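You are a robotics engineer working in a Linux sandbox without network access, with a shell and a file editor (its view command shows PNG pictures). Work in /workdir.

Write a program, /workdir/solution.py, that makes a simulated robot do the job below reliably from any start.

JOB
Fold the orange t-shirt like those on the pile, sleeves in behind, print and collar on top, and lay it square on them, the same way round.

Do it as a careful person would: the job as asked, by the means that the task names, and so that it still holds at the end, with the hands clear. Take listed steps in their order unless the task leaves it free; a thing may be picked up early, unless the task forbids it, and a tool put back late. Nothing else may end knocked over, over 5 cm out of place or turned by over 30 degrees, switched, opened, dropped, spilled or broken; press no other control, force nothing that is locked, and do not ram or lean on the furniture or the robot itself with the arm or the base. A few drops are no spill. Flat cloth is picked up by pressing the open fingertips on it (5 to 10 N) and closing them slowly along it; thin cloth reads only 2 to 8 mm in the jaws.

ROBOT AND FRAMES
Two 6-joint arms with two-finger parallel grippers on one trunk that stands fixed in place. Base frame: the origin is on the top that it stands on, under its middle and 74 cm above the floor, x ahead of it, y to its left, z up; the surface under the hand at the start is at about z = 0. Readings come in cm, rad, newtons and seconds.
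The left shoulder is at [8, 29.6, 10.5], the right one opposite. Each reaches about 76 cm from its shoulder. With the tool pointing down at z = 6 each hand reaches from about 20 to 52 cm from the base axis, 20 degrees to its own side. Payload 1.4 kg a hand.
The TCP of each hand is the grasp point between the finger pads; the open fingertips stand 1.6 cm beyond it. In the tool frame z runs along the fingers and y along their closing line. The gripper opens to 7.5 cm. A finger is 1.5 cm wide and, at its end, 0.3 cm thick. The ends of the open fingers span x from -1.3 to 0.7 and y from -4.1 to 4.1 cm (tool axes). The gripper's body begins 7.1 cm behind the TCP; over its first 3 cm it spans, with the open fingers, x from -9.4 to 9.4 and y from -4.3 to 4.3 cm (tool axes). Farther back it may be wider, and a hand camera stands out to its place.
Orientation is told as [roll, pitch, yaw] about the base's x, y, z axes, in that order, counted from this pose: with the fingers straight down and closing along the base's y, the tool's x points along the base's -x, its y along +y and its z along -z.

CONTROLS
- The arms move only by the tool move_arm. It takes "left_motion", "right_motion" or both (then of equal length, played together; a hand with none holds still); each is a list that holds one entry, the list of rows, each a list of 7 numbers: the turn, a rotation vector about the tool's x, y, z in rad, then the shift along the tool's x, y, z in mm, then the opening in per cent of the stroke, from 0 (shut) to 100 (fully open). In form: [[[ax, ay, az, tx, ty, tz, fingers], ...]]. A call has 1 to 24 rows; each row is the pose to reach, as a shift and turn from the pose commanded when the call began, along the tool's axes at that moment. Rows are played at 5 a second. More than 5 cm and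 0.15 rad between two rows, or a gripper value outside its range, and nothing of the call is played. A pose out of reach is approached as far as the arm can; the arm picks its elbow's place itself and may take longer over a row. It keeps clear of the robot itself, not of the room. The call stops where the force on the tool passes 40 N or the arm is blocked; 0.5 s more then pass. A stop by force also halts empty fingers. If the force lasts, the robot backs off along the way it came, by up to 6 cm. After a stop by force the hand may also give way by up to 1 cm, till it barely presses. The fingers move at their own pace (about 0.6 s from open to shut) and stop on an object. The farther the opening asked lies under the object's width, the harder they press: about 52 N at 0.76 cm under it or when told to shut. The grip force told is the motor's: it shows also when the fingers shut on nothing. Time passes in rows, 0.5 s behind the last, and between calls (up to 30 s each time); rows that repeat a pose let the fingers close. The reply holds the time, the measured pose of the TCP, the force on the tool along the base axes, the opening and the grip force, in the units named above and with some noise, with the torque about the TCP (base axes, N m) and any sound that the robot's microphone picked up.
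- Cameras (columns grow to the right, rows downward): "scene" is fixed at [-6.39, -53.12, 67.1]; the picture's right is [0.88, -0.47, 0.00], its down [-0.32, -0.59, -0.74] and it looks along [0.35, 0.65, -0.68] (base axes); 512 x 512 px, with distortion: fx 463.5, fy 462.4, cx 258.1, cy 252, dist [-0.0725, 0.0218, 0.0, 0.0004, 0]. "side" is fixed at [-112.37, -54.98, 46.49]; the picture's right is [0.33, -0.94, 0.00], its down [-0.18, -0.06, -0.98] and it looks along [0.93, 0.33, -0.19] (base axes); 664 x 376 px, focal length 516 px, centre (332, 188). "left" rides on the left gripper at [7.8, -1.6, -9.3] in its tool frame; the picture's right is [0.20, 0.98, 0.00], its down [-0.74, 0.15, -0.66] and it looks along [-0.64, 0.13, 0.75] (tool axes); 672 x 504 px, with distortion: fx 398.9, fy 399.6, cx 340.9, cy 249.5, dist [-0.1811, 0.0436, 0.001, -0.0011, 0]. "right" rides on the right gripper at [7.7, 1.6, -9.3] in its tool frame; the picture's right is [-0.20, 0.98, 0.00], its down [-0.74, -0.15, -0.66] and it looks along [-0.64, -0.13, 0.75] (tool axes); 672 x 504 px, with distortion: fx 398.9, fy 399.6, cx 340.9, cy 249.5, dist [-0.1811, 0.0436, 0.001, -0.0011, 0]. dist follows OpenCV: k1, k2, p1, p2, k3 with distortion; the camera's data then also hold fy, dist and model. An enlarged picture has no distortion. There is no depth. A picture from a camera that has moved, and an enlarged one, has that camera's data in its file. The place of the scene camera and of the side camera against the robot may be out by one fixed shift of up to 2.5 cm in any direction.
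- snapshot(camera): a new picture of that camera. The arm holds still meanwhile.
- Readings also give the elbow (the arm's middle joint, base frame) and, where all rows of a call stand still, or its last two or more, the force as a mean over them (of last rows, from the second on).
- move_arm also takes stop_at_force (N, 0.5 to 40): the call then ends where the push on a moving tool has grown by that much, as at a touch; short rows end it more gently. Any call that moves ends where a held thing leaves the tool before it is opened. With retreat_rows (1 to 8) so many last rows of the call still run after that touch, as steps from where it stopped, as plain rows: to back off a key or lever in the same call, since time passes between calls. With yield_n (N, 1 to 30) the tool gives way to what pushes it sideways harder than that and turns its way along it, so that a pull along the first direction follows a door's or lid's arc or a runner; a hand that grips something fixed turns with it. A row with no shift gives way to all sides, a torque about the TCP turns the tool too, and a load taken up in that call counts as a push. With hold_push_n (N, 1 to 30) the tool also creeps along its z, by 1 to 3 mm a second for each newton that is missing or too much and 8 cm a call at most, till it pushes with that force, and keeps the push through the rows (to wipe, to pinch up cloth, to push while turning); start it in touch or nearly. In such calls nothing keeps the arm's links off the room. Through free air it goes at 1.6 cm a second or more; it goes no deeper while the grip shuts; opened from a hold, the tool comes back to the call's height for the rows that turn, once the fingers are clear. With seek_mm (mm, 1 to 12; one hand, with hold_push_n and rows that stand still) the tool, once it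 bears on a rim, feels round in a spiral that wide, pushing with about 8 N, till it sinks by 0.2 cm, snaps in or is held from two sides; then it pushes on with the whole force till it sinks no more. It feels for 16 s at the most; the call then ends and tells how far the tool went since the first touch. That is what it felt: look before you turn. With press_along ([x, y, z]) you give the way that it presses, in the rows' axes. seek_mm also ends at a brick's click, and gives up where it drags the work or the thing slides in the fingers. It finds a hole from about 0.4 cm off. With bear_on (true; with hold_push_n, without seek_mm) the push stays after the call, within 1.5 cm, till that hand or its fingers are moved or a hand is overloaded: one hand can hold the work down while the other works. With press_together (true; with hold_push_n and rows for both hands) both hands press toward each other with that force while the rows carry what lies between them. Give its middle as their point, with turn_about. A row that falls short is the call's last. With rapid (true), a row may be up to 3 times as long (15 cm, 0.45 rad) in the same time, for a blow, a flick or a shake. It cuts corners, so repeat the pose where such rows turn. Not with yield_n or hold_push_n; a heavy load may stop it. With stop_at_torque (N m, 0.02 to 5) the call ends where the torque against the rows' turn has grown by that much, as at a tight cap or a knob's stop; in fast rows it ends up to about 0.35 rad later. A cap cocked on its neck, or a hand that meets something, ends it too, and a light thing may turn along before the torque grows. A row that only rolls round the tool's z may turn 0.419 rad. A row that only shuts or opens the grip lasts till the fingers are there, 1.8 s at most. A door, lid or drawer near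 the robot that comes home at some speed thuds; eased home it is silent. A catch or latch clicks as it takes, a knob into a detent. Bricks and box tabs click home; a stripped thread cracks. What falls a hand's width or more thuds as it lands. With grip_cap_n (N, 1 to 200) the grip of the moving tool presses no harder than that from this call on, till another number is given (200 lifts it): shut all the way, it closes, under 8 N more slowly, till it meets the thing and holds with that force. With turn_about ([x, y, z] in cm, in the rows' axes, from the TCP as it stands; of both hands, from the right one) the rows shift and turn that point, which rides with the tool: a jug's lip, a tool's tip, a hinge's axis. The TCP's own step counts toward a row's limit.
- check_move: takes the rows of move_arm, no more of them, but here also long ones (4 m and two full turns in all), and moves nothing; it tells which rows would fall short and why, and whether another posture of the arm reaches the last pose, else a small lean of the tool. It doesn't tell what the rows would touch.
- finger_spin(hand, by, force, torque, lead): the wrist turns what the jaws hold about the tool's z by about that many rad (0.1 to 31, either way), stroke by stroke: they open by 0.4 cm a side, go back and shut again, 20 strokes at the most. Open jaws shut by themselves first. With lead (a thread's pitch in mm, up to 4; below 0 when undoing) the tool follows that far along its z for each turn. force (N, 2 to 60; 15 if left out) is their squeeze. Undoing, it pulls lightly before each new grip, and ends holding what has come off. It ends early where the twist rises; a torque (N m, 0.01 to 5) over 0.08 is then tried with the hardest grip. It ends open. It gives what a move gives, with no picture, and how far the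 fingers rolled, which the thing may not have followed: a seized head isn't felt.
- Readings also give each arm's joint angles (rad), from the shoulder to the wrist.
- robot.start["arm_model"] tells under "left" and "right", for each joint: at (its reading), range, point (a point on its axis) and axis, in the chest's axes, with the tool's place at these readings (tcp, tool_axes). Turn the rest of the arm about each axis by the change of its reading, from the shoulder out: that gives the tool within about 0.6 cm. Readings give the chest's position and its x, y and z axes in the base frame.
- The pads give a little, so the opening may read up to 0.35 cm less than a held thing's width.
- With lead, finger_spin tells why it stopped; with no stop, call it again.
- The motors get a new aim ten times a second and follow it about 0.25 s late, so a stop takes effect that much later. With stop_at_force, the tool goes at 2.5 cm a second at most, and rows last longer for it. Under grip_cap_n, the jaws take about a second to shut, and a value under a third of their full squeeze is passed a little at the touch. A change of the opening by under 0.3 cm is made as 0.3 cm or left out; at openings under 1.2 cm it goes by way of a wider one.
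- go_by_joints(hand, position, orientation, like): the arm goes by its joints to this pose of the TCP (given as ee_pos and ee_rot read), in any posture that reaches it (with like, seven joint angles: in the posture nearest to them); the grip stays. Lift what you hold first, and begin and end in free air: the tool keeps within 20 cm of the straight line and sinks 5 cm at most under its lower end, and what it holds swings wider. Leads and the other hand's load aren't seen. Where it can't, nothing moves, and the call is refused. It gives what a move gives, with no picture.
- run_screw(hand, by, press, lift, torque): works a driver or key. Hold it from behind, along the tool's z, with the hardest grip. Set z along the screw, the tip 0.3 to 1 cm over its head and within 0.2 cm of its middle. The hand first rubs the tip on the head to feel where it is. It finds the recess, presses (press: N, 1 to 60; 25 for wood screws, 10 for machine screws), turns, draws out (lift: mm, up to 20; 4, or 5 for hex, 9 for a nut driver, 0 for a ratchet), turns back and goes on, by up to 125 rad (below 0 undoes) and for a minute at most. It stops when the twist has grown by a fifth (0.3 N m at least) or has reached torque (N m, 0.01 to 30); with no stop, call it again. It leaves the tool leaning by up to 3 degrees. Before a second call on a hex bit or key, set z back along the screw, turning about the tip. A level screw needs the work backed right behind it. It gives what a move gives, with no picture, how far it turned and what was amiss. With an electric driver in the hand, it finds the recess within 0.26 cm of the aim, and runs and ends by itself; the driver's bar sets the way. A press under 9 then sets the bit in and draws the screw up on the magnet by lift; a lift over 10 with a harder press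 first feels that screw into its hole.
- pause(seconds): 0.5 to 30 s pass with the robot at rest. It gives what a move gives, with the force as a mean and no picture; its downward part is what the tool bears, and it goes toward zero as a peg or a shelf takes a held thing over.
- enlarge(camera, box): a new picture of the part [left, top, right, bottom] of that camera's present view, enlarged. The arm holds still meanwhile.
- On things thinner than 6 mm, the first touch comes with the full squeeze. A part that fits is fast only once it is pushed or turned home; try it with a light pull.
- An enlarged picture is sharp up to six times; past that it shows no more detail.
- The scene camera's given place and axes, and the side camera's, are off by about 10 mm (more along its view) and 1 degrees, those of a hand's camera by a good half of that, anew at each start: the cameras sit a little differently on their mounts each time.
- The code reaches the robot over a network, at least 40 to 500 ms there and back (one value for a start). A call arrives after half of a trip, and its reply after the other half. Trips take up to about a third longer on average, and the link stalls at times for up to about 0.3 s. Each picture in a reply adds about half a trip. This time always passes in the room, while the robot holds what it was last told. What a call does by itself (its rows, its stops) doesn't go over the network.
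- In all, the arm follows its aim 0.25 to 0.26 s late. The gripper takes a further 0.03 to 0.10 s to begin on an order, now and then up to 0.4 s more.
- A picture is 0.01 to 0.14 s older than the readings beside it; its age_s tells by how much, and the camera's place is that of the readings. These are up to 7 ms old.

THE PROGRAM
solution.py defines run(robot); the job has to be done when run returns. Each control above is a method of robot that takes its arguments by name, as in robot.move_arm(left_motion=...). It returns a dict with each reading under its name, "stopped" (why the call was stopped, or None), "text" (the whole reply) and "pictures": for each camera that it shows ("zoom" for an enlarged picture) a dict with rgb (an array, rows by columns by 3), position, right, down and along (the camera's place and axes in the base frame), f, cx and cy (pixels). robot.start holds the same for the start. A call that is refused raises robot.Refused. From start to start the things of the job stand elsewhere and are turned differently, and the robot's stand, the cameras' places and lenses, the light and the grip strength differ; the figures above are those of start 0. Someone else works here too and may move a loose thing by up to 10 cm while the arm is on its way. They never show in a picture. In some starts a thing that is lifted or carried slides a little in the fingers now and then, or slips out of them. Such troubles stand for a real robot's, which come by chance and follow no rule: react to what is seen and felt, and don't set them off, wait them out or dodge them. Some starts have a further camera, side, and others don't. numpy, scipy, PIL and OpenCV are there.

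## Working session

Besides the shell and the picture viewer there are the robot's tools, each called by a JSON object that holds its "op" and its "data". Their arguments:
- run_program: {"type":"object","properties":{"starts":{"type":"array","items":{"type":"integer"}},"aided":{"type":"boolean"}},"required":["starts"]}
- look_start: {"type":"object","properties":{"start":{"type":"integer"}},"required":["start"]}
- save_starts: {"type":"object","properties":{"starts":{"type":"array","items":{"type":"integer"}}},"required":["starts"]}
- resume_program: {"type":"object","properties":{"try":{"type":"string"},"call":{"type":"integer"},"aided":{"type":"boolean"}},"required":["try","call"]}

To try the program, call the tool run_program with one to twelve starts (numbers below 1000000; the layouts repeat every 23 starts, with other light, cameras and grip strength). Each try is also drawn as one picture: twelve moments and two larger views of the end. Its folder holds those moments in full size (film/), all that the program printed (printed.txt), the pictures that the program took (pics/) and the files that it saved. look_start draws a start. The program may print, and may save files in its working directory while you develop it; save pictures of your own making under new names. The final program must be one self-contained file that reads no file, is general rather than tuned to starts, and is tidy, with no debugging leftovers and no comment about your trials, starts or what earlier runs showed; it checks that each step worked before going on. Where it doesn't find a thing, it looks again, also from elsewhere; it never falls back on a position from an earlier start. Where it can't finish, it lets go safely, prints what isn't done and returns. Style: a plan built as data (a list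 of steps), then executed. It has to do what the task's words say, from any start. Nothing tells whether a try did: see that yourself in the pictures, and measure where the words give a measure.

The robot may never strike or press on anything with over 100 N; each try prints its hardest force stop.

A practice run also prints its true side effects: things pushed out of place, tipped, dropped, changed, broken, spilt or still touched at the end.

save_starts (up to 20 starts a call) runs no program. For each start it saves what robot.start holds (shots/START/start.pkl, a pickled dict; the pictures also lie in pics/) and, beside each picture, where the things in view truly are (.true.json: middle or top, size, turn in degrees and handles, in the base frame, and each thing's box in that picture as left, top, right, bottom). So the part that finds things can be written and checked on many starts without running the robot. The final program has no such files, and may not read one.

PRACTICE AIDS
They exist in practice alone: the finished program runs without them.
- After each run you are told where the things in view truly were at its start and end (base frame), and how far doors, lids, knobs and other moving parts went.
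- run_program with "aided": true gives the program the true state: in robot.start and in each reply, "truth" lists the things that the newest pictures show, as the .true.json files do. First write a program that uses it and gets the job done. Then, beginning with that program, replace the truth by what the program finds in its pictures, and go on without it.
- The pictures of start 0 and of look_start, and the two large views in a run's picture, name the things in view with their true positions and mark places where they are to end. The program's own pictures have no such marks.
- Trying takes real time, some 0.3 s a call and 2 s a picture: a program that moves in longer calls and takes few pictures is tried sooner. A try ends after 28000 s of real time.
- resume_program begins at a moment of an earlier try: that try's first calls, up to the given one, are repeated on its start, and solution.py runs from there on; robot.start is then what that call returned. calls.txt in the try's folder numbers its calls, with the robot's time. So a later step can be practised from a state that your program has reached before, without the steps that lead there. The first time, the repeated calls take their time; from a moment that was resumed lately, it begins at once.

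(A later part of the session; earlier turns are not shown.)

```bash
cd /workdir && cat src/p6_shape.py src/p7_grip.py
```

```text
# ---------------------------------------------------------------- the shirt's shape
# Points of the shirt are given as (out from its middle line, up from its hem).

HEM_CORNER, ARMPIT, CUFF_END, SLEEVE_END, NECK = np.array(
    [[16.5, 0.0], [16.5, 28.3], [20.6, 27.2], [26.6, 36.0], [5.5, 47.0]])
HALF_PATTERN = np.array([[0.0, 0.0], HEM_CORNER, ARMPIT, CUFF_END, SLEEVE_END, [15.5, 42.6], NECK, [0.0, 46.2]])
LENGTH = NECK[1]


def mirrored(points):
    return np.array(points, float) * [-1, 1]


def box(width, low, high):
    """Points all over a rectangle that lies along the middle line."""
    return np.array([[out, up] for out in np.linspace(-width / 2, width / 2, 2 + int(width / 9))
                     for up in np.linspace(low, high, 2 + int((high - low) / 4))])


def along_edges(corners):
    """Points a cm apart along an open polygon, and its outward normals there."""
    points, normals = [], []
    for start, end in zip(corners, corners[1:]):
        count = round(np.linalg.norm(end - start))
        points += [start + (end - start) * (step + 0.5) / count for step in range(count)]
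        normals += [unit(end - start)[::-1] * [1, -1]] * count
    return np.array(points), np.array(normals)


PATTERN, PATTERN_NORMALS = (np.concatenate([half, half[::-1] * [-1, 1]]) for half in along_edges(HALF_PATTERN))


class Placement:
    """Where the shirt's own axes lie on the table; `sense` tells on which side "out" is."""

    def __init__(self, origin, collar, sense):
        self.origin, self.collar, self.sense = np.asarray(origin, float), collar, sense
        self.axes = np.stack([heading(collar - sense * np.pi / 2), heading(collar)], -2)

    def on_table(self, points):
        points = np.asarray(points, float)
        return (self.origin[..., None, :] if points.ndim > 1 else self.origin) + points @ self.axes

    def on_shirt(self, points):
        return (points[..., :2] - self.origin) @ self.axes.T


def agreement(shirt, placement, chosen, tolerance):
    """How well the chosen points of the pattern lie on the shirt's rim: up to 1, and under 0 off the cloth."""
    grid = shirt.grid
    cells = np.clip(np.rint((placement.on_table(PATTERN[chosen]) - grid.corner) / grid.cell), 0, len(shirt.depth) - 1)
    cells = tuple(np.moveaxis(cells.astype(int), -1, 0))
    facing = (shirt.outward[cells] * (PATTERN_NORMALS[chosen] @ placement.axes)).sum(-1)
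    depth = shirt.depth[cells]
    return np.exp(-0.5 * (depth / tolerance) ** 2) * np.maximum(facing, 0) ** 3 - np.clip(-0.4 - depth / 5, 0, 1)


def fit_pattern(shirt, weights, tolerance=1.3):
    """The placements in which the weighted part of the pattern fits the rim, as (score, placement)."""
    chosen = weights > 0
    pivot, random = np.average(PATTERN, 0, weights), np.random.default_rng(0)

    def placed(poses):
        turned = Placement(np.zeros(2), poses[..., 2], poses[..., 3]).on_table(pivot)
        return Placement(poses[..., :2] - turned, poses[..., 2], poses[..., 3])

    def score(poses, tolerance):
        return agreement(shirt, placed(poses), chosen, tolerance) @ weights[chosen] / weights.sum()

    rim = shirt.rim[::int(1.3 / shirt.grid.cell)]
    poses = np.concatenate([np.c_[rim + Placement((0, 0), collar, sense).on_table(pivot - anchor),
                                  np.tile([collar, sense], (len(rim), 1))]
                            for anchor in (HEM_CORNER, ARMPIT) for sense in (1, -1)
                            for collar in np.radians(np.arange(-180, 180, 6))])
    poses, fits = poses[np.argsort(-score(poses, 2.0))[:400]], []
    while len(poses) and len(fits) < 6:
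        best = poses[0]
        poses = poses[(np.linalg.norm(poses[:, :2] - best[:2], axis=1) + 20 * np.abs(wrap(poses[:, 2] - best[2])) > 8)
                      | (poses[:, 3] != best[3])]
        for spread in np.geomspace(1.2, 0.08, 9):
            tries = best + spread * random.normal(size=(100, 4)) * [1, 1, 0.06, 0] * (np.arange(100) > 0)[:, None]
            best = tries[score(tries, tolerance).argmax()]
        fits.append((score(best, tolerance), placed(best)))
    return sorted(fits, key=lambda fit: -fit[0])


SIDE_WEIGHTS = (PATTERN[:, 0] > 8.0) * np.where(PATTERN[:, 0] > 16.6, 1.5, 1.0)
CORNERS = np.array([[-0.5, 0.0], [0.5, 0.0], [0.5, 1.0], [-0.5, 1.0]])
FREE_WEIGHTS = 1.0 * (PATTERN[:, 0] > -7.0)


def side_ends(shirt, side):
    """The hem corner and the sleeve's end of the side at positive "out"."""
    return [shirt.tip(side.on_table(corner), way @ side.axes)
            for corner, way in ((HEM_CORNER, [1.0, -1.0]), (SLEEVE_END, [1.0, 0.2]))]


class Form:
    """A stage of the folding as it was measured: its axes, its size and the points to take it by."""

    def __init__(self, shape, size, handles):
        self.shape, self.size, self.handles = shape, size, handles


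def as_half_open(shirt, width):
    """The shirt if it lies flat on its face with one side folded in; its size is the fold's "out" at both ends."""
    score, side = fit_pattern(shirt, FREE_WEIGHTS)[0]
    shape = Placement(side.origin, side.collar, -side.sense)
    out, up = shape.on_shirt(shirt.rim).T
    on_fold = (out > 3) & (up > 4) & (up < 39)
    if score < 0.66 or on_fold.sum() < 20 or shirt.print_area > 2.5:
        return None
    line = np.polyfit(up[on_fold], out[on_fold], 1)
    folds = np.polyval(line, [HEM_CORNER[1], SLEEVE_END[1]])
    if np.abs(out - np.polyval(line, up))[on_fold].max() > 1.5 or np.abs(folds - width / 2).max() > 2.2:
        return None
    return Form(shape, folds, side_ends(shirt, side))


def as_rectangle(shirt, like, size, tolerance):
    """The placement and the size of the shirt if it is a rectangle of about some size."""
    shape, seen = shirt.rectangle(like)
    beyond = np.abs(shape.on_shirt(shirt.rim) - [0, seen[1] / 2]) - seen / 2
    if (np.abs(seen - size) > tolerance).any() or shirt.area < 0.88 * seen.prod() or beyond.max() > 2.2:
        return None, None
    return shape, seen


def as_strip(shirt, like, width):
    """The shirt if both its sides are folded in, to be taken by its shoulders."""
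    shape, size = as_rectangle(shirt, like, [width, LENGTH - 0.7], [2.5, 2.5])
    if not shape or shirt.print_area > 6.0:
        return None
    return Form(shape, size, [shirt.nearest(shape.on_table([sign * (size[0] / 2 + 0.5), size[1] - 1.2])) for sign in (-1, 1)])


def as_packet(shirt, like, size):
    """The shirt if it is folded up with its print on top, to be taken at both sides near its collar."""
    shape, size = as_rectangle(shirt, like, size, [2.5, 2.8])
    emblem = shirt.emblem()
    if not shape or emblem is None or (np.abs(shape.on_shirt(emblem) - [0, 0.3 * size[1]]) > [2.5, 4.0]).any():
        return None
    return Form(shape, size, [shirt.nearest(shape.on_table([sign * (size[0] / 2 + 1.0), size[1] - 4.3])) for sign in (1, -1)])


def as_stacked(stack, pile, packet, emblem):
    """The packet, known by its size and its emblem's place, if the outline of the pile shows it lying there.

    Its handles are its corners."""
    seen, rim = stack.emblem(), stack.rim[::4]
    if seen is None:
        return None

    def misfits(pose):
        top = Pile(pose[:2], pose[2], packet, pile.top)
        return np.r_[np.minimum(top.distance(rim), pile.distance(rim)) * 0.25,
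                     pose[:2] + emblem @ top.axes - seen, 4.0 * (pose[2] - pile.collar)]

    fit = optimize.least_squares(misfits, [*(seen - emblem @ pile.axes), pile.collar], loss="soft_l1", f_scale=0.4)
    if np.abs(fit.fun[:-3]).max() > 0.25 * 3.5 or np.linalg.norm(fit.fun[-3:-1]) > 3.0:
        return None
    shape = Placement(fit.x[:2] - packet[1] / 2 * heading(fit.x[2]), fit.x[2], -1)
    return Form(shape, packet, shape.on_table(CORNERS * packet))


# ---------------------------------------------------------------- handling cloth

def stop(place, height, turn=0.0, lean=(0.0, 0.0), give=0.3, speed=15.0):
    """A point on the fingertips' path.

    The tool has turned about the vertical by `turn` and its fingers lean by the level vector `lean`.
    The hands may stray by about `give` cm together, and they get there at `speed` cm/s."""
    return np.array([*place[:2], height, turn, *lean, give, speed])


def upright(axes):
    """The tool's axes with the fingers swung straight down."""
    swing = unit(np.cross(axes[:, 2], -UP) + 1e-9) * np.arccos(np.clip(-axes[2, 2], -1, 1))
    return Rotation.from_rotvec(swing).as_matrix() @ axes


class Route:
    """Joint angles that take one or both hands along paths of stops, clear of the room and each other."""

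    def __init__(self, room, paths, starts, axes):
        self.room, self.hands = room, list(paths)
        stops = np.stack([[stop(tip[:2], tip[2])] + list(paths[hand])
                          for hand in paths for tip in tip_of(hand, starts[hand])[:1]], 1)
        steps = np.diff(stops, axis=0)
        counts = np.maximum(np.linalg.norm(steps[..., :3], axis=-1) / 6, np.abs(steps[..., 3]) / 0.3).max(1).astype(int) + 1
        stages = np.array([start + step * (index + 1) / count
                           for start, step, count in zip(stops, steps, counts) for index in range(count)])
        self.aims, self.speeds = stages[..., :3], np.repeat(stops[1:, 0, 7], counts)
        self.give = np.minimum(stages[:, 0, 6:7], [99.0, 99.0, 1.5])
        leans = Rotation.from_rotvec(np.cross(at_height(stages[..., 4:6], 0.0), UP).reshape(-1, 3)).as_matrix()
        self.wishes = leans.reshape(len(stages), -1, 3, 3) @ spin(2, stages[..., 3]) @ [axes[hand] for hand in paths]
        first = np.array([starts[hand] for hand in paths])
        yaws = np.unwrap(bearing(np.concatenate([stops[:1], stages])[..., :2] - [ARM_BASE[hand] for hand in paths]), axis=0)
        joints = np.tile(first, (len(stages), 1, 1))
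        joints[..., 0] += yaws[1:] - yaws[0]
        joints[..., 5] = np.clip(joints[..., 5] + yaws[1:] - yaws[0] - stages[..., 3], -1.9, 1.9)
        joints = self.improve(first, joints)
        self.ways = {hand: joints[:, index] for index, hand in enumerate(paths)}
        position, turn, leeway = self.measure(joints)
        self.cost = (self.misfits(joints) ** 2).sum(-1).mean() / 10
        self.possible = leeway.min() > -0.8 and np.abs(position).max() < 3.5

    def measure(self, joints):
        """For each stage: the misses in position and in turn, both weighted, and the leeways in cm."""
        tips, balls, turn, leeway = [], [], [], []
        for index, hand in enumerate(self.hands):
            own = joints[..., index, :]
            tip, axes = tip_of(hand, own)
            tips.append(tip)
            balls.append(balls_of(hand, own, 1.0))
            turn += [3.0 * (axes - self.wishes[:, index])[..., 1], 2.0 * (axes - self.wishes[:, index])[..., 2]]
            leeway += [self.room.leeway(balls[-1]),
                       50 * (np.minimum(own - JOINT_LOW[hand] - [0, 0, 0.4, 0, 0, 0], JOINT_HIGH[hand] - own) - 0.07)]
        misses = [tip - self.aims[:, index] for index, tip in enumerate(tips)]
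        position = [miss / self.give for miss in misses]
        if len(tips) == 2:
            span = np.linalg.norm(self.aims[:, 0] - self.aims[:, 1], axis=-1)
            position += [(misses[0] - misses[1]) / self.give,
                         (np.linalg.norm(tips[0] - tips[1], axis=-1) - span)[..., None] / 0.2]
            leeway += [gaps(own, RADII, other, RADII) - 2.0 for own, other in (balls, balls[::-1])]
        return [np.concatenate(part, -1) for part in (position, turn, leeway)]

    def misfits(self, joints):
        position, turn, leeway = self.measure(joints)
        return np.concatenate([position, turn, 2.0 * soft_excess(0.7 - leeway, 0.6)], -1)

    def improve(self, first, joints):
        """Damped Gauss-Newton steps on the misfits and on the joints' motion from stage to stage."""
        count, size = len(joints), first.size
        probes = 1e-4 * np.eye(size + 1, size, -1).reshape(-1, 1, *first.shape)
        weights = np.tile(4.0 * TRAVEL_WEIGHTS, len(first))
        motion = np.kron(np.eye(count) - np.eye(count, k=-1), np.diag(weights))
        for damping in np.geomspace(10, 300, 28):
            misfits = self.misfits(joints + probes)
            slopes = np.swapaxes(misfits[1:] - misfits[0], 0, 1) / 1e-4
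            moved = (np.diff(joints, axis=0, prepend=first[None]).reshape(count, size) * weights).ravel()
            matrix = linalg.block_diag(*(slopes @ np.swapaxes(slopes, 1, 2) + damping * np.eye(size)))
            step = np.linalg.solve(matrix + motion.T @ motion, (slopes @ misfits[0][..., None]).ravel() + moved @ motion)
            step = step.reshape(joints.shape)
            joints = joints - step / np.maximum(np.abs(step).max(-1, keepdims=True) * np.sqrt(damping), 1)
        return joints


class Grip:
    """A pinch at the cloth's edge that takes in `bite` cm of it, and the path to take it along."""

    def __init__(self, edge, inward, path, bite=2.8, slack=0.3, opening=4.0, height=0.0, tilt=0.0):
        self.inward, self.path, self.slack, self.opening = unit(inward), path, slack, opening
        self.height, self.tilt, self.advance = height, tilt, 0.35 * opening * (height < 1.0)
        self.point = edge + (bite - opening / 2) * self.inward

    def postures(self, hand, room, half_turn):
        """Ways to set both fingertips down, as joint angles high, low, down and shut, with their costs."""
        turns, leans = (values.ravel() for values in np.meshgrid(np.linspace(-1, 1, 5), np.radians(np.arange(-48, 49, 4))))
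        yaws = bearing(self.inward) + turns * self.slack + (half_turn - 0.5) * np.pi
        axes = (spin(2, yaws) @ spin(0, (1 - 2 * half_turn) * self.tilt) @ spin(1, leans) @ TOOL_DOWN)[:, None]
        tips = at_height(self.point + np.outer([0, 0, self.advance], self.inward), self.height + np.array([4.0, 0, 0]))
        joints, slack = joints_for(hand, tips - FINGER_BEYOND * axes[..., 2], axes)
        good = (slack.min(1) > 0.07) & (self.height > 1.0 or room.clearance(self.point - self.opening / 2 * self.inward) > 1.0)
        joints = np.clip([[2.2, -1.2, 0], *np.eye(3)] @ joints[good], JOINT_LOW[hand] + 0.07, JOINT_HIGH[hand] - 0.07)
        crowding = room.crowding(balls_of(hand, joints[:, ::2], self.opening)).max(-1, initial=0)
        path = np.array([stop(self.point, 0.0)] + self.path)
        yaws = np.unwrap(bearing(path[:, :2] - ARM_BASE[hand]))
        rolls = joints[:, 2, 5:] + yaws - yaws[0] - path[:, 3]
        cost = (2.0 * leans[good] ** 2 + 0.4 * turns[good] ** 2 + 1.5 * crowding
                + (0.05 * rolls ** 2 + 2.0 * np.maximum(np.abs(rolls) - 1.6, 0) ** 2).max(1, initial=0))
        best = [index for index in np.argsort(cost) if crowding[index] < 0.8][:60]
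        return joints[best], cost[best]


def pinch_choices(room, grips):
    """For grips given by hand, the best postures for each way round of the tools, as (cost, postures by hand)."""
    for pair in itertools.product(*([grip.postures(hand, room, half) for half in (0, 1)] for hand, grip in grips.items())):
        ways, costs = zip(*pair)
        cost = costs[0]
        if len(grips) == 2:
            first, second = (balls_of(hand, way[:, ::2], grips[hand].opening) for hand, way in zip(grips, ways))
            crowding = arms_crowding(first[:, None], second[None], 4.0).max(-1, initial=0)
            cost = np.where(crowding < 4.0, costs[0][:, None] + costs[1] + 0.15 * crowding, np.inf)
        if np.isfinite(cost).any():
            picks = np.unravel_index(cost.argmin(), cost.shape)
            yield cost.min(), {hand: way[pick] for hand, way, pick in zip(grips, ways, picks)}


class Move:
    """The best way to take one of several sets of grips, each given by hand, along their paths."""

    def __init__(self, room, options, tries=4):
        choices = sorted(((cost, postures, grips) for grips in options for cost, postures in pinch_choices(room, grips)),
                         key=lambda choice: choice[0])
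        self.cost = np.inf
        for cost, postures, grips in choices[:tries]:
            if np.isfinite(self.cost) and cost > choices[0][0] + 0.4:
                break
            route = Route(room, {hand: grip.path for hand, grip in grips.items()},
                          {hand: way[3] + (way[1] - way[2]) / 2 for hand, way in postures.items()},
                          {hand: upright(pose_of(hand, way[3])[1]) for hand, way in postures.items()})
            if route.possible and cost + route.cost < self.cost:
                self.cost, self.grips, self.postures, self.route = cost + route.cost, grips, postures, route
        if not np.isfinite(self.cost):
            raise Failure("the arms do not reach or have no room for the move")


def possible(room, options):
    """The move for some sets of grips, if there is one."""
    try:
        return Move(room, options)
    except Failure:
        return None


PINCH_FORCE, EMPTY_WIDTH = 4.0, 0.08


def pinch(arms, move):
    """Press the open fingertips on the cloth, close them slowly along it and lift them a little."""
    grips, ways = move.grips, move.postures

    def pressing(hand, joints, force):
        return joints + push_offset(hand, joints, -force * UP)

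    arms.travel({hand: ways[hand][0] if hand in grips else
                 arms.parking(hand, balls_of(other, np.concatenate([ways[other], move.route.ways[other]])), RADII + 4.0)
                 for hand, other in OTHER.items()}, {hand: grip.opening for hand, grip in grips.items()})
    arms.play({hand: [way[1]] for hand, way in ways.items()})
    arms.trim(grips)
    arms.play({hand: [way[2], pressing(hand, way[2], PINCH_FORCE)] for hand, way in ways.items()}, 8.0)
    arms.play({hand: [pressing(hand, way[3], PINCH_FORCE + 2)] for hand, way in ways.items()},
              openings=dict.fromkeys(grips, 0.0), rows=7)
    arms.play({hand: [way[3], way[3] + (way[1] - way[2]) / 2] for hand, way in ways.items()})
    if min(arms.width(hand) for hand in grips) < EMPTY_WIDTH:
        raise Failure("a pinch took no cloth")


def go_along(arms, paths):
    """Take hands along paths from where they are, turned as they are."""
    route = Route(arms.room, paths, arms.joints, {hand: arms.pose(hand)[1] for hand in paths})
    arms.play(route.ways, route.speeds)


def release(arms, hands):
    """Open the fingers a little and draw them out of the cloth, backward and then up."""
    with contextlib.suppress(Failure):
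        arms.play({}, openings=dict.fromkeys(hands, 2.5))
    paths = {}
    for hand in hands:
        tip, axes = arms.pose(hand)
        paths[hand] = [stop(place, place[2], give=give, speed=12)
                       for place, give in ((tip - 4 * axes[:, 2], 0.5), (tip - 5 * axes[:, 2] + 4 * UP, 2.0))]
    with contextlib.suppress(Failure):
        go_along(arms, paths)


def perform(arms, move):
    pinch(arms, move)
    arms.play(move.route.ways, move.route.speeds)
    release(arms, move.grips)


def let_go(arms, place):
    """Lower whatever is held up toward a free place on the table, and take the hands off it."""
    tips = {hand: arms.pose(hand)[0] for hand in HANDS if arms.opening[hand] < STROKE - 0.5}
    if any(tip[2] > 10 and EMPTY_WIDTH < arms.width(hand) < 2.0 for hand, tip in tips.items()):
        shift = at_height(place, 0.0) - np.mean(list(tips.values()), 0)
        go_along(arms, {hand: [stop(tip + 0.7 * shift, 0.8 * tip[2], give=4), stop(tip + shift, 8.0, give=4)]
                        for hand, tip in tips.items()})
    if tips:
        release(arms, tips)
```

```bash
cd /workdir && cat src/p8_moves.py src/p9_places.py
```

```text
# ---------------------------------------------------------------- the moves of folding
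# Each gives sets of grips to choose from. The side that is folded first is the one at positive "out".

BITE = 2.8
HELD_SIDE = np.array([[15.0, 1.5], [24.5, 35.0]])


def either_way(grips):
    return [dict(zip(hands, grips)) for hands in (HANDS, HANDS[::-1])]


def lay_out(shirt, ends, goal, drop, height=0.0):
    """Hang cloth up by one or two points of its rim, given by hand, and lay it down toward a line."""
    inwards = {hand: shirt.inward(end) for hand, end in ends.items()}
    held = [end + BITE * inwards[hand] for hand, end in ends.items()]
    line, grips = held[-1] - held[0], {}
    span, turn = (np.linalg.norm(line) + 3.0, wrap(goal.collar - bearing(line))) if len(ends) == 2 else (0.0, 0.0)
    for hand, point, up in zip(ends, held, (-span / 2, span / 2)):
        path = [stop(point, 12 + 6 * height, give=3, speed=18)]
        path += [stop(goal.on_table([out, share * up]), z, turn, lean * goal.axes[0], give, speed)
                 for out, z, share, lean, give, speed in (
                     (8 - drop, drop + 7, 1, 0, 5, 25), (-drop, drop + 1, 1, -0.2, 3, 15),
                     (-0.25 * drop, 0.25 * drop + 3, 0.97, -0.4, 2, 20), (0, 3, 0.93, -0.7, 2, 15))]
        grips[hand] = Grip(ends[hand], inwards[hand], path, 3.2, 0.7, 4.5, height)
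    return [grips]


def side_lay(shirt, ends, goal, width):
    """Hang the shirt by a hem corner and that side's sleeve, lay it flat and fold the held side in."""
    corner, sleeve = ends.values()
    line, out, fold, grips = unit(sleeve - corner), goal.axes[0], width / 2, {}
    turn = wrap(bearing((SLEEVE_END - HEM_CORNER) @ goal.axes) - bearing(line))
    for (hand, end), (held, up), sign in zip(ends.items(), HELD_SIDE, (-1, 1)):
        path = [stop(end + BITE * shirt.inward(end), 10, give=3, speed=18)]
        for foot, slope, shift, lift, pull, lean, give, speed in (
                (-27, 1.57, 7, 4.5, 0.8, 0.0, 4.0, 25), (-27, 1.57, -0.5, 2.0, 1.2, -0.2, 1.5, 12),
                (-22, 1.50, 0, 0.0, 0.7, -0.2, 0.8, 15), (-10, 1.36, 0, 0.0, 0.7, -0.3, 1.0, 16),
                (2, 1.03, 0, 0.5, 0.7, -0.4, 0.8, 16), (fold, 1.0, 0, 0.8, 0.6, -0.3, 0.6, 12),
                (fold, 1.57, 0, 0.3, 0.3, 0.1, 0.5, 14), (fold, np.pi, 1.2, 1.2, 0.3, 0.8, 0.3, 12)):
            place = goal.on_table([foot + shift + (held - foot) * np.cos(slope), up + sign * pull])
            path.append(stop(place, lift + (held - foot) * np.sin(slope), turn, lean * out, give, speed))
        grips[hand] = Grip(end, shirt.inward(end) - sign * line, path, 3.0, 0.5)
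    return [grips]


def arch(start, goal, land, turns=(0.0, 0.0), splay=0.0):
    """The path that folds cloth over, so that the part in the air always hangs straight down."""
    back, top = unit(start - goal), (np.linalg.norm(start - goal) + land) / 2
    turns = np.interp([0.35, 0.65, 1.0], [0, 1], turns)
    return [stop(start - 0.85 * top * back, 0.85 * top, turns[0], splay + 0.1 * back, 0.9, 16),
            stop(start - 1.15 * top * back, 0.85 * top, turns[1], splay + 0.4 * back, 0.5, 12),
            stop(goal, land, turns[2], splay + 0.9 * back, 0.3, 12)]


def side_fold(shape, folds, corners):
    """Take the hem corner and the sleeve's end of the side that is still out, and fold it in."""
    choices = []
    for corner, fold, bite, ways in zip(corners, folds, (2.3, BITE),
                                        ([[0.4, 0.92], [0.87, 0.5]], [[0.9, -0.45], [0.3, -0.95]])):
        choices.append([])
        for way in ways @ shape.axes:
            held = corner + bite * way
            goal = shape.on_table(mirrored(shape.on_shirt(held)) - [2 * fold + 1.7, 0])
            choices[-1].append(Grip(corner, way, arch(held, goal, 1.2), bite))
    return [option for grips in itertools.product(*choices) for option in either_way(grips)]


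def towed(strip, distance, turn):
    """Where a strip comes to lie when it is towed by its shoulders."""
    return Placement(strip.origin + distance * heading(strip.collar + turn / 2), strip.collar + turn, strip.sense)


def half_fold(strip, length, corners, tow):
    """Take a strip's shoulders, tow it by them and lay them on its hem."""
    grips, height = [], min(3.0 + 0.25 * tow[0], 8.0)
    for corner, sign in zip(corners, (-1, 1)):
        inward = unit(np.array([-sign, -1.0]))
        held, path = strip.on_shirt(corner) + 2.2 * inward, []
        for share in (0.1, 0.55, 1.0):
            moved = towed(strip, share * tow[0], share * tow[1])
            splay = -0.3 * sign * moved.axes[0]
            path.append(stop(moved.on_table(held - [0, height ** 2 / 30]), height, share * tow[1], splay, 0.4, 10))
        path += arch(moved.on_table(held), moved.on_table([held[0] + 0.7 * sign, length - held[1] - 3.2]), 1.8,
                     (tow[1], tow[1] + 1.3 * sign * strip.sense), splay)
        grips.append(Grip(corner, inward @ strip.axes, path[0 if tow[0] else 3:], 2.2, 0.4))
    return either_way(grips)


def folded(strip, length=LENGTH):
    """The axes of the packet that a strip becomes: from the middle of its fold, out to its left."""
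    return Placement(strip.on_table([0, length / 2]), strip.collar + np.pi, -1)


def drag(shape, handles, goal, height=0.0):
    """Slide flat cloth to another place by handles: points of its rim, with the way into the cloth."""
    turn, grips = wrap(goal.collar - shape.collar), []
    middle, bite = handles[:, :2].mean(0), 4.2 if height else BITE
    for handle in handles:
        inward, path = unit(handle[2:]), []
        for share, z in ((0.15, 1.8), (0.55, 2.0), (0.95, 1.8), (1.0, 0.6)):
            between = Placement((1 - share) * shape.on_table(middle) + share * goal.on_table(middle),
                                shape.collar + share * turn, shape.sense)
            path.append(stop(between.on_table(handle[:2] + (1.5 if height else 2.2) * inward - middle), height + z, share * turn, speed=10))
        grips.append(Grip(shape.on_table(handle[:2]), inward @ shape.axes, path, bite, 0.5, bite + 1.2, height))
    return either_way(grips)


def delivery(packet, corners, goal, top):
    """Take both layers of a packet near its open corners, hang it up and lay it down fold first."""
    turn, grips = wrap(goal.collar - packet.collar), {}
    for hand, corner in zip(HANDS, corners):
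        inward = unit(np.array([-SIDE[hand], -0.2]))
        (out, hang), splay = packet.on_shirt(corner) + 3.0 * inward, -0.4 * SIDE[hand]
        path = [stop(packet.on_table([out, share * hang]), z, 0, [splay, lean] @ packet.axes, give, 12)
                for share, z, lean, give in ((0.9, 0.4 * hang, 0, 1), (0.6, 0.85 * hang, 0.2, 2), (0.4, hang + 5, 0.3, 4))]
        halfway = Placement((packet.on_table([0, 0.4 * hang]) + goal.origin) / 2, packet.collar + turn / 2, packet.sense)
        path.append(stop(halfway.on_table([out, 0]), top + hang + 4, turn / 2, [splay, 0.3] @ halfway.axes, 6, 16))
        path += [stop(goal.on_table([out, up]), top + z, turn, [splay, lean] @ goal.axes, give, speed)
                 for up, z, lean, give, speed in (
                     (0, hang + 3, 0.3, 2, 16), (2.5, hang - 1, 0.3, 0.6, 7), (0.55 * hang, 0.65 * hang, 0.2, 0.6, 10),
                     (0.85 * hang, 0.35 * hang, 0, 0.6, 10), (hang, 3.0, 0, 0.6, 8), (hang - 0.3, 1.5, 0, 0.6, 8))]
        grips[hand] = Grip(corner, inward @ packet.axes, path, 3.8, 0.3, 5.2, 0.3, 0.12)
    return [grips]


# ---------------------------------------------------------------- choosing where to work
# The costs take one placement or many at once.

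TOWS = [(distance, bend * distance) for distance in (0, 6, 11, 16, 21, 26) for bend in (0, -0.016, 0.016)][2:]


def placements(cost, random, near=None, count=4):
    """Placements that cost little and differ from each other, as (cost, placement), the best first."""
    def placed(poses):
        return Placement(poses[..., :2], poses[..., 2], poses[..., 3])

    if near:
        poses = random.normal([*near.origin, near.collar, near.sense], [12, 12, 0.35, 0], (1500, 4))
    else:
        poses = np.c_[random.uniform([-5, -45, -np.pi], [65, 45, np.pi], (8000, 3)), random.choice([-1, 1], 8000)]
    for spread in (3.0, 2.0, 1.0):
        poses = np.repeat(poses[np.argsort(cost(placed(poses)))[:len(poses) // 20]], 8 if len(poses) > 2000 else 16, 0)
        poses = poses + spread * random.normal(size=poses.shape) * [1, 1, 0.04, 0]
    costs = cost(placed(poses))
    for _ in range(count):
        best = poses[costs.argmin()]
        yield costs.min(), placed(best)
        costs = costs + 999 * (np.linalg.norm((poses - best) * [1, 1, 25, 9], axis=1) < (6.0 if near else 3.0))


def pair_awkwardness(room, first, second, heights=0.0):
    """The awkwardness of two tracks, with each given to the hand that suits it."""
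    return np.minimum(room.awkwardness(first, second, heights), room.awkwardness(second, first, heights))


def lay_out_cost(room, goal, hands, span, drop):
    """For laying out cloth that hangs `drop` cm down from one or two hands."""
    heights = np.array([drop + 1, drop / 2, 3])
    tracks = {hand: goal.on_table([[-drop, up], [-drop / 2, up], [0, up]]) for hand, up in zip(hands, (-span / 2, span / 2))}
    covered = goal.on_table(box(np.clip(span + 5, 16, 42), -drop, 2)[:, ::-1])
    if len(hands) == 2:
        return room.overlap(covered) + room.awkwardness(**tracks, heights=heights)
    return room.overlap(covered) + room.strain(hands[0], tracks[hands[0]], heights).sum(-1)


def packet_cost(room, packet, width):
    """For taking a packet near its open corners."""
    grips = np.array([[width / 2, LENGTH / 2 - 4.5], [width / 2 - 3, 8.0]])
    return (room.awkwardness(packet.on_table(grips), packet.on_table(mirrored(grips)), [0, 22])
            + 30.0 * soft_excess(np.abs(wrap(packet.collar - room.pile.collar)) - 1.2, 0.15) ** 2)


def tow_costs(room, strip, width):
    """For each of the tows, the cost of the half fold and of the grip after it."""
    shoulder, costs = np.array([[width / 2 - 1, LENGTH - 4], [width / 2 - 1, 1]]), []
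    for distance, turn in TOWS:
        moved = towed(strip, distance, turn)
        tracks = (np.concatenate([strip.on_table(points[:1]), moved.on_table(points)], -2)
                  for points in (shoulder, mirrored(shoulder)))
        costs.append(pair_awkwardness(room, *tracks, [0, 6, 1]) + room.overlap(moved.on_table(box(width, 0, 30)[::2]))
                     + np.sqrt(1 + packet_cost(room, folded(moved), width)) + 0.08 * distance + 3.0 * abs(turn))
    return np.array(costs)


def half_open(width):
    """Points on and in the shirt with its first side folded in."""
    return np.concatenate([np.minimum(PATTERN[::4], [width / 2, 99]), box(14, 6, 40) - [3, 0]])


def spread_cost(room, shape, width, hands):
    """For laying the shirt out by hem and shoulder, held in these hands, and taking its other side."""
    tracks = (shape.on_table([[out, up] for out in (-27, -12, 0, width / 2)]) for up in (2, 42))
    ends = (shape.on_table(mirrored([corner, [width / 2, up]])) for corner, up in ((HEM_CORNER, 2), (SLEEVE_END, 42)))
    return (room.awkwardness(**dict(zip(hands, tracks)), heights=[41, 23, 11, 2])
            + 1.5 * room.awkwardness(**dict(zip(hands, ends))) + room.overlap(shape.on_table(half_open(width))))


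def work_places(room, width, hands, random):
    """The best places for the whole of the folding, as (cost, placement)."""
    def cost(shapes):
        costs = spread_cost(room, shapes, width, hands)
        best = np.argsort(costs)[:600]
        later = tow_costs(room, Placement(shapes.origin[best], shapes.collar[best], shapes.sense[best]), width).min(0)
        costs += 30.0
        costs[best] += 1.5 * np.sqrt(later) - 30.0
        return costs

    return list(placements(cost, random))


def drags(room, shape, handles, cost, random, care=4.0):
    """Places that cost less, to which flat cloth can be drawn without pushing any of it, as (handles, goal)."""
    def total(goal, pair):
        start, end = np.broadcast_arrays(shape.on_table(handles[:, :2]), goal.on_table(handles[:, :2]))
        way = np.linalg.norm(end - start, axis=-1)
        pulled = np.maximum(*(((end - start) * unit((start + end)[..., [index], :] - start - end + 1e-9)).sum(-1)
                              for index in pair))
        pushed = np.delete(np.maximum(0.85 * way - pulled, 0), pair, -1)
        tracks = (np.stack([start[..., index, :], end[..., index, :]], -2) for index in pair)
        return cost(goal) + pair_awkwardness(room, *tracks, [0, 2]) + care * (pushed ** 2).sum(-1) + 0.1 * way.max(-1)

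    pairs = sorted(itertools.combinations(range(len(handles)), 2),
                   key=lambda pair: pair_awkwardness(room, *shape.on_table(handles[list(pair), :2])[:, None]))
    found = [(value, handles[list(pair)], goal) for pair in pairs[:14]
             for value, goal in placements(lambda goal: total(goal, pair), random, shape)]
    return [entry[1:] for entry in sorted(found, key=lambda entry: entry[0])[:12]]


def square_on(pile, size):
    return Placement(pile.centre - size[1] / 2 * pile.axes[1], pile.collar, -1)


def landing(pile, size):
    """The packet's axes on the pile, or as near to it as both arms reach."""
    goal = square_on(pile, size)
    for hand, (up, reach) in itertools.product(HANDS, ((2.0, 76.5), (size[1] - 5, 78.5))):
        way = goal.on_table([SIDE[hand] * (size[0] / 2 - 3), up]) - ARM_BASE[hand]
        goal.origin -= max(np.linalg.norm(way) - reach, 0) * unit(way)
    return goal
```

```bash
cd /workdir && cat src/pa_steps.py src/pb_plan.py src/x2.py
```

```text
# ---------------------------------------------------------------- the steps
# A step proposes moves, the best first. Each is given as its sets of grips, the points that the
# shirt should cover after it, and what is known of the job once it has been made.

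class Job:
    """The robot, and what is known of the room and the shirt."""

    def __init__(self, robot):
        self.room = Room()
        self.arms = Arms(robot, self.room)
        self.eyes = Eyes(robot, self.arms)
        self.random = np.random.default_rng(0)
        self.free_place, self.last_held = np.array([25.0, 0.0]), np.array([[25.0, 0.0]])
        self.shirt = self.form = self.shape = self.width = self.places = self.packet = None
        self.untangled, self.laid, self.height, self.balked = 0, 0, 0.4, []

    def explore(self):
        middle = survey(self.arms, self.eyes)
        self.width = self.room.pile.size[0] + 0.5
        self.places = {hands: work_places(self.room, self.width, hands, self.random) for hands in (HANDS, HANDS[::-1])}
        self.look(ring(middle, 16.0))

    def views_of_pile(self):
        pile = self.room.pile
        return self.eyes.look_around(nearest_hand(pile.centre), ring(pile.centre, 19.0), 3, 46.0, 0.7)

    def look(self, expected):
        """See how the shirt lies: where it is expected, else anywhere on the table, else on the pile."""
        for points in () if self.packet else (expected, ring(self.free_place, 36.0)):
            with contextlib.suppress(Failure):
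                self.shirt = self.eyes.outline(points, self.height)
                return
        pile = self.room.pile
        self.shirt = Outline(self.views_of_pile(), Grid(pile.centre, 32, 0.25), None, pile.top + 0.5)

    def attempt(self, proposals):
        """Make the first move that is possible and look at the outcome; tell whether there was one."""
        for options, covered, known in proposals:
            move = possible(self.room, options)
            if move and not any(sum(np.linalg.norm(grip.point - point) < 3.0 for point in self.balked) > 1
                                for grip in move.grips.values()):
                break
        else:
            return False
        try:
            perform(self.arms, move)
            self.last_held = np.array([grip.path[-1][:2] for grip in move.grips.values()])
            vars(self).update(known, balked=[])
        except Failure as failure:
            print(f"A move had to be broken off: {failure}.")
            self.balked = self.balked[-6:] + [grip.point for grip in move.grips.values()]
            with contextlib.suppress(Failure):
                let_go(self.arms, self.free_place)
            covered = self.shirt.rim[::25]
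        self.look(covered)
        return True


def string_out(job):
    """Draw the shirt out by one of its ends."""
    shirt, room = job.shirt, job.room
    ends = sorted((point for _, point in shirt.corners()[:7]),
                  key=lambda point: job.random.normal() - np.linalg.norm(point - shirt.centre)
                  - 0.3 * np.linalg.norm(point - job.last_held, axis=1).min())
    height = room.pile.top if shirt.height > room.pile.top else 0.0
    for end in shirt.centre + 2.0 * job.random.normal(size=(3, 2)) if height else ends:
        for hand in sorted(HANDS, key=lambda hand: room.strain(hand, end)):
            def cost(goal):
                return (lay_out_cost(room, goal, [hand], 0.0, 48.0)
                        + pair_awkwardness(room, goal.on_table([[2, 0], [-3, 0]]), goal.on_table([[-49, 4], [-49, -4]])))

            for _, goal in placements(cost, job.random, count=2):
                yield lay_out(shirt, {hand: end}, goal, 48.0, height), goal.on_table(box(18, -52, 4)[:, ::-1])


def stretch(job, pairs, drop):
    """Lay the shirt out by two points of its rim, so that what hung down can be taken next."""
    room = job.room
    for pair in pairs:
        for hands in (HANDS, HANDS[::-1]):
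            ends, span = dict(zip(hands, pair)), np.linalg.norm(pair[0] - pair[1])

            def cost(goal):
                far = (goal.on_table([[-0.6 * drop, up], [-0.95 * drop, up]]) for up in (-18, 18))
                return lay_out_cost(room, goal, hands, span - 2, drop) + 0.5 * pair_awkwardness(room, *far)

            if room.awkwardness(ends["left"][None], ends["right"][None]) < 40:
                for _, goal in placements(cost, job.random, count=2):
                    yield lay_out(job.shirt, ends, goal, drop), goal.on_table(box(max(span, 44), -drop - 2, 4)[:, ::-1])


def stretch_ends(job):
    pairs = sorted(itertools.combinations([point for _, point in job.shirt.corners()[:5]], 2),
                   key=lambda pair: -np.linalg.norm(pair[0] - pair[1]))
    return stretch(job, [pair for pair in pairs[:3] if np.linalg.norm(pair[0] - pair[1]) > 36], 29.0)


def stretch_corners(job):
    def worth(pair):
        return sum(min(angle, 1.5) + 0.03 * min(np.linalg.norm(point - job.last_held, axis=1).min(), 20)
                   + 0.1 * job.random.normal() for angle, point in pair)

    pairs = [pair for pair in itertools.combinations(job.shirt.corners()[:6], 2)
             if 22 < np.linalg.norm(pair[0][1] - pair[1][1]) < 46]
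    return stretch(job, [[point for _, point in pair] for pair in sorted(pairs, key=worth, reverse=True)[:4]], 40.0)


UNTANGLING = [string_out, string_out, stretch_ends, stretch_corners, stretch_corners]


def lay_by_side(job, pair):
    """Lay the shirt out at the work place by a hem corner and a sleeve, or first turn it for the other hands."""
    room, best = job.room, min(job.places, key=lambda hands: job.places[hands][0][0])
    for cost, goal, hands in sorted(((*place, hands) for hands in job.places for place in job.places[hands]), key=lambda place: place[0]):
        if cost < job.places[best][0][0] + 5.0:
            yield side_lay(job.shirt, dict(zip(hands, pair)), goal, job.width), goal.on_table(half_open(job.width))

    def turn_cost(goal):
        ends = (goal.on_table([[1, up], [-3, up]]) for up in (-19, 19))
        return (lay_out_cost(room, goal, best[::-1], 33.0, 24.0) + room.awkwardness(**dict(zip(best, ends)))
                + 0.3 * room.overlap(goal.on_table(box(36, -36, -24)[:, ::-1])))

    for _, goal in placements(turn_cost, job.random):
        yield lay_out(job.shirt, dict(zip(best[::-1], pair)), goal, 24.0), goal.on_table(box(46, -36, 4)[:, ::-1])


def fetch(job, pair):
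    """Draw the shirt over the table till the hands can take two points of its rim."""
    room, shirt = job.room, job.shirt
    shape = Placement(shirt.centre, 0.0, 1)
    rim = [point for _, point in shirt.corners()[:4]]
    while len(rim) < 9:
        rim.append(shirt.rim[np.linalg.norm(shirt.rim[:, None] - rim, axis=-1).min(1).argmax()])
    handles = np.array([[*shape.on_shirt(point), *shape.axes @ shirt.inward(point)] for point in rim])

    def cost(goal):
        ends = (goal.on_table(shape.on_shirt(point) + 2.0 * heading(np.arange(3) * 2.1)) for point in pair)
        return pair_awkwardness(room, *ends) + room.overlap(goal.on_table(handles[:, :2]))

    for held, goal in drags(room, shape, handles, cost, job.random, 0.3):
        if cost(goal) < 0.5 * cost(shape):
            yield drag(shape, held, goal), goal.on_table(1.1 * handles[:, :2])


def spread(job):
    """Untangle the shirt till one of its sides shows, and lay it out by that."""
    loose = {"packet": None, "height": 0.4}
    for score, side in fit_pattern(job.shirt, SIDE_WEIGHTS)[:3]:
        if score > 0.54 and job.laid < 7:
            for proposal in lay_by_side(job, side_ends(job.shirt, side)):
                yield *proposal, {"laid": job.laid + 1, "untangled": 3, **loose}
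    first = job.untangled if job.shirt.area > 650 or job.untangled < 3 else 0
    for index in (first + np.arange(len(UNTANGLING))) % len(UNTANGLING):
        for proposal in UNTANGLING[index](job):
            yield *proposal, {"laid": 0, "untangled": index + 1, **loose}


def fold_side(job):
    shape = job.form.shape
    folds = job.width / 2 + 0.5 * (job.width / 2 - job.form.size)
    yield side_fold(shape, folds, job.form.handles), shape.on_table(box(25, -2, 49)), {"laid": 0, "untangled": 0}


def slide(job, handles, cost, next_moves):
    """Draw the folded cloth by two of some handles to a place where the next move comes easily."""
    room, shape, size = job.room, job.form.shape, job.form.size
    covered, handles, doubtful = box(size[0], 0, size[1]), np.array(handles, float), []
    handles[:, :2] = [shape.on_shirt(job.shirt.nearest(point)) for point in shape.on_table(handles[:, :2])]
    for pair, goal in drags(room, shape, handles, lambda goal: cost(goal) + room.overlap(goal.on_table(covered)), job.random):
        proposal = drag(shape, pair, goal), goal.on_table(box(size[0] + 4, -2, size[1] + 2)), {"shape": goal}
        moves = (possible(room, options)
                 for options, *_ in next_moves(Form(goal, size, goal.on_table(shape.on_shirt(np.array(job.form.handles))))))
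        if any(move and move.cost < 2.6 for move in itertools.islice(moves, 2)):
            yield proposal
        else:
            doubtful.append(proposal)
    yield from doubtful


def fold_in_half(job):
    width, length = job.form.size

    def folds(strip):
        costs = tow_costs(job.room, strip.shape, width)
        for index in np.argsort(costs)[:4]:
            packet = folded(towed(strip.shape, *TOWS[index]), length)
            if costs[index] < 40:
                yield (half_fold(strip.shape, length, strip.handles, TOWS[index]), packet.on_table(box(27, -3, 27)),
                       {"shape": packet, "height": 1.3})

    yield from folds(job.form)
    yield from slide(job, [[sign * width / 2, up, -sign, 0] for up in (4, length - 7) for sign in (-1, 1)],
                     lambda goal: tow_costs(job.room, goal, width).min(0), folds)


def deliver(job):
    packet, size, pile = job.form.shape, job.form.size, job.room.pile
    beside = Pile(packet.on_table([0, size[1] / 2]), packet.collar, size, 2.0)
    pile = job.room.pile = find_pile(job.views_of_pile(), Grid(pile.centre, 28, 0.25), pile.top, beside) or pile
    known = {"packet": (size, packet.on_shirt(job.shirt.emblem()) * [-1, 1] - [0, size[1] / 2])}

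    def deliveries(form):
        yield delivery(form.shape, form.handles, landing(pile, size), pile.top), None, known

    yield from deliveries(job.form)
    yield from slide(job, [[sign * size[0] / 2, up, -sign, way] for up, way in ((0, 1), (size[1] - 5, 0)) for sign in (-1, 1)],
                     lambda goal: packet_cost(job.room, goal, size[0]), deliveries)


def square_up(job):
    """Pull the packet by the one point of its rim that brings all its corners nearest to the pile's."""
    packet, size, pile = job.form.shape, job.form.size, job.room.pile
    goal, middle, gyration = square_on(pile, size), np.array([0, size[1] / 2]), 0.4 * size.mean()
    wanted = np.r_[goal.on_table(middle) - packet.on_table(middle), gyration * wrap(goal.collar - packet.collar)]
    pulls = []
    for out, up, *inward in NUDGE_HANDLES:
        handle = size * [out, up]
        lever = (handle - middle) @ packet.axes / gyration
        effect = np.array([[1, 0], [0, 1], [-lever[1], lever[0]]])
        ways = heading(bearing(-np.array(inward) @ packet.axes) + np.array([-0.6, 0.6])).T
        shares, left_over = optimize.nnls(effect @ ways, wanted)
        pulls.append((left_over, np.r_[handle, inward], effect @ ways @ shares))
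    for left_over, handle, motion in sorted(pulls, key=lambda pull: pull[0]):
        if left_over < 0.8 * np.linalg.norm(wanted):
            collar = packet.collar + motion[2] / gyration
            moved = Placement(packet.on_table(middle) + motion[:2] - middle[1] * heading(collar), collar, packet.sense)
            yield drag(packet, handle[None], moved, pile.top), None, {}


NUDGE_HANDLES = [(sign * out, up, -sign * across, along) for sign in (-1, 1) for out, up, across, along in (
    (0.0, 0.0, 0, 1), (0.25, 0.0, 0, 1), (0.48, 0.02, 1, 1), (0.5, 0.3, 1, 0), (0.5, 0.5, 1, 0), (0.5, 0.8, 1, -0.3))]


def is_half_open(job):
    return as_half_open(job.shirt, job.width)


def is_strip(job):
    return as_strip(job.shirt, job.shape, job.width)


def is_packet(job):
    return None if job.shirt.height > job.room.pile.top else as_packet(job.shirt, job.shape, job.room.pile.size + [0.7, 1.5])


def is_stacked(job):
    return as_stacked(job.shirt, job.room.pile, *job.packet) if job.packet else None


def is_square(job):
    form, pile = is_stacked(job), job.room.pile
    if not form:
        return None
    misses = form.handles - square_on(pile, form.size).on_table(CORNERS * form.size)
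    return form if np.abs(misses @ pile.axes.T).max() < 1.8 else None


# ---------------------------------------------------------------- the plan

Step = collections.namedtuple("Step", "name propose check tries")
PLAN = [
    Step("spread the shirt on its face and fold one side in", spread, is_half_open, 40),
    Step("fold its other side in", fold_side, is_strip, 4),
    Step("fold its collar over onto its hem", fold_in_half, is_packet, 6),
    Step("lay it on the pile", deliver, is_stacked, 6),
    Step("set it square on the pile", square_up, is_square, 4),
]
MOST_MOVES = 60


def execute(job, plan):
    """Work through the plan, yielding how many of its steps are done.

    After each move the shirt is looked at, and the work goes on from the last step whose outcome holds."""
    done = tries = 0
    for _ in range(MOST_MOVES):
        before = done
        if tries < plan[done].tries and job.attempt(plan[done].propose(job)):
            while done < len(plan) and holds(job, plan[done]):
                done += 1
            while 0 < done <= before and not holds(job, plan[done - 1]):
                done -= 1
        elif 0 < done < len(plan) - 1:
            done, job.laid = 0, 99
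        else:
            raise Failure("no move is left to try")
        tries = tries + 1 if done == before else 0
        yield done
        if done == len(plan):
            return
    raise Failure("too many moves did not work")


def holds(job, step):
    form = step.check(job)
    if form:
        job.form, job.shape = form, form.shape
    return bool(form)


def run(robot):
    job, done = Job(robot), 0
    try:
        job.explore()
        for done in execute(job, PLAN):
            pass
        print("The shirt is folded and lies square on the pile.")
    except (Failure, robot.Refused) as failure:
        with contextlib.suppress(Failure, robot.Refused):
            let_go(job.arms, job.free_place)
        print(f"Stopped, as {failure}. Not done: {'; '.join(step.name for step in PLAN[done:])}.")

# ---- experiment: side lay parameters
P = {}; RND = np.random.default_rng(int(time.time() * 1e6) % 100000)
def along_rim(shirt, start, other, distance):
    i, j = (np.linalg.norm(shirt.rim - p, axis=1).argmin() for p in (start, other)); n = len(shirt.rim)
    walk = np.roll(shirt.rim, -i, 0)[::-1 if (j - i) % n < n / 2 else 1]
    return walk[np.argmax(np.linalg.norm(walk - start, axis=1) > distance)]
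def side_lay(shirt, ends, goal, width):
    corner, sleeve = ends.values()
    edges = [along_rim(shirt, corner, sleeve, 5.5), along_rim(shirt, sleeve, corner, 17.6)]
    line, out, fold, grips = unit(edges[1] - edges[0]), goal.axes[0], 11.0, {}
    turn = wrap(goal.collar - bearing(line)); across = np.array([-line[1], line[0]]); across *= -np.sign(across @ (sleeve - edges[1]))
    P["flip"] = np.sign(cross(-across, line)) != goal.sense; P["seen"] = np.linalg.norm(edges[1] - edges[0])
    w, v = P["sweep"], P["speed"]
    for hand, edge, sign, mode in zip(ends, edges, (-1, 1), (P["Hem"], P["Top"])):
        held, up = (15.5 if mode == 3 else fold), 22.3 + sign * (19.5 + P["pull"] / 2)
        if mode == 3: edge = corner
        path = [stop(edge - sign * BITE * line, 12, give=3, speed=18)]
        rows = [(-27, 1.57, 7, 5.0, 0.0, 4.0, 25)]
        if P["shake"]: rows += [(-27, 1.57, x, 5.0 + z, 0.0, 4.0, 40) for x, z in ((14, 2), (5, -1), (14, 2), (5, -1), (9, 0))]
        rows += [(-27, 1.57, -0.5 - w, 2.5, -0.2, 1.5, 12), (-22, 1.50, -0.6 * w, 0.0, -0.2, 0.8, v), (-10, 1.3, -0.2 * w, 0.0, -0.3, 1.0, v), (0, 0.9, -0.5, 0.5, -0.5, 0.8, v)]
        rows += [(fold, 1.0, 0, 0.8, -0.3, 0.6, 12), (fold, 1.57, 0, 0.3, 0.1, 0.5, 14), (fold, np.pi, 0.6, 1.2, 0.8, 0.3, 12)] if mode == 3 else [(fold, 1.0, -1, 4.0, -0.7, 0.6, 12), (fold, 1.0, -0.8, 2.5, -0.8, 0.5, 14), (fold, 1.0, -1, 1.3, -0.8, 0.3, 12)]
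        for foot, slope, shift, lift, lean, give, speed in rows:
            place = goal.on_table([foot + shift + (held - foot) * np.cos(slope), up])
            path.append(stop(place, lift + (held - foot) * np.sin(slope), turn, lean * out, give, speed))
        if mode == 1: grips[hand] = Grip(edge - sign * 2.5 * line, across, path, 2.0, 0.3); grips[hand].advance = 0.1
        elif mode == 2: grips[hand] = Grip(edge, -sign * line, path, 2.8, 0.4)
        else: grips[hand] = Grip(edge, shirt.inward(edge) - sign * line, path, 3.0, 0.5)
    return [grips]
side_lay = named(side_lay)
def perform(arms, move):
    pinch(arms, move); r = move.route
    if JOB.doing[:8] == "side_lay":
        SPY.say("   PARAM", {k: round(float(x), 1) for k, x in P.items()})
        if P["wait"]:
            k = int(np.argmax(r.speeds == 12)); 
            while r.speeds[k] == 12: k += 1
            arms.play({h: w[:k] for h, w in r.ways.items()}, r.speeds[:k]); im = SPY.snapshot(camera="scene")["pictures"]["scene"]["rgb"]
            cv2.imwrite("hang%02d.png" % SPY.looks, im[..., ::-1])
            arms.play({h: w[k:] for h, w in r.ways.items()}, r.speeds[k:]); release(arms, move.grips); return
    arms.play(r.ways, r.speeds); release(arms, move.grips)
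def spread(job):
    s = job.shirt; K = np.array(SPY.truth["own_corners"])[:, :2]; C = np.array([p for a, p in s.corners() if a > 0.4])
    E = {c: C[np.linalg.norm(C - k, axis=1).argmin()] for c, k in zip("aBbA", K) if np.linalg.norm(C - k, axis=1).min() < (6 if c in "aB" else 4)}
    ok = lambda p: p[0] in E and p[1] in E and np.linalg.norm(E[p[0]] - E[p[1]]) > 17
    sides = sorted(filter(ok, ("aA", "Bb")), key=lambda p: sum(np.linalg.norm(E[c] - K["aBbA".index(c)]) for c in p))
    P.update(Hem=RND.integers(1, 4), Top=RND.integers(1, 3), pull=RND.uniform(-1, 3.5), shake=RND.random() < 0.25, sweep=RND.uniform(0, 7), speed=RND.uniform(12.5, 22), wait=RND.random() < 0.4)
    for p in sides:
        pair = [E[c] for c in p]; best = min(v[0][0] for v in job.places.values())
        for change in ({}, {"sweep": 0.0}, {"Hem": 2, "Top": 2}):
            P.update(change)
            for cost, goal, hands in sorted(((*place, hands) for hands in job.places for place in job.places[hands]), key=lambda place: place[0]):
                if cost < best + 9: yield side_lay(s, dict(zip(hands, pair)), goal, job.width), goal.on_table(half_open(job.width)), {"untangled": 3, "laid": 0}
        for proposal in lay_by_side(job, pair): yield *proposal, {"untangled": 3, "laid": 0}
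    for p in sides:
        if job.laid < 2:
            for proposal in fetch(job, [E[c] for c in p]): yield *proposal, {"laid": job.laid + 1}
    if job.untangled >= 2:
        for p in filter(ok, ("Ab", "aB", "ab", "AB")):
            if max(np.linalg.norm(E[c] - job.last_held, axis=1).min() for c in p) > 7:
                for proposal in stretch(job, [[E[c] for c in p]], 40.0 if p in ("Ab", "aB") else 29.0): yield *proposal, {"untangled": 3, "laid": 0}
    first = job.untangled if job.shirt.area > 650 or job.untangled < 3 else 0
    for index in (first + np.arange(len(UNTANGLING))) % len(UNTANGLING):
        for proposal in UNTANGLING[index](job): yield *proposal, {"laid": 0, "untangled": index + 1}
PLAN[0] = Step("x", spread, lambda job: None, 99)
REAL = 1750
```

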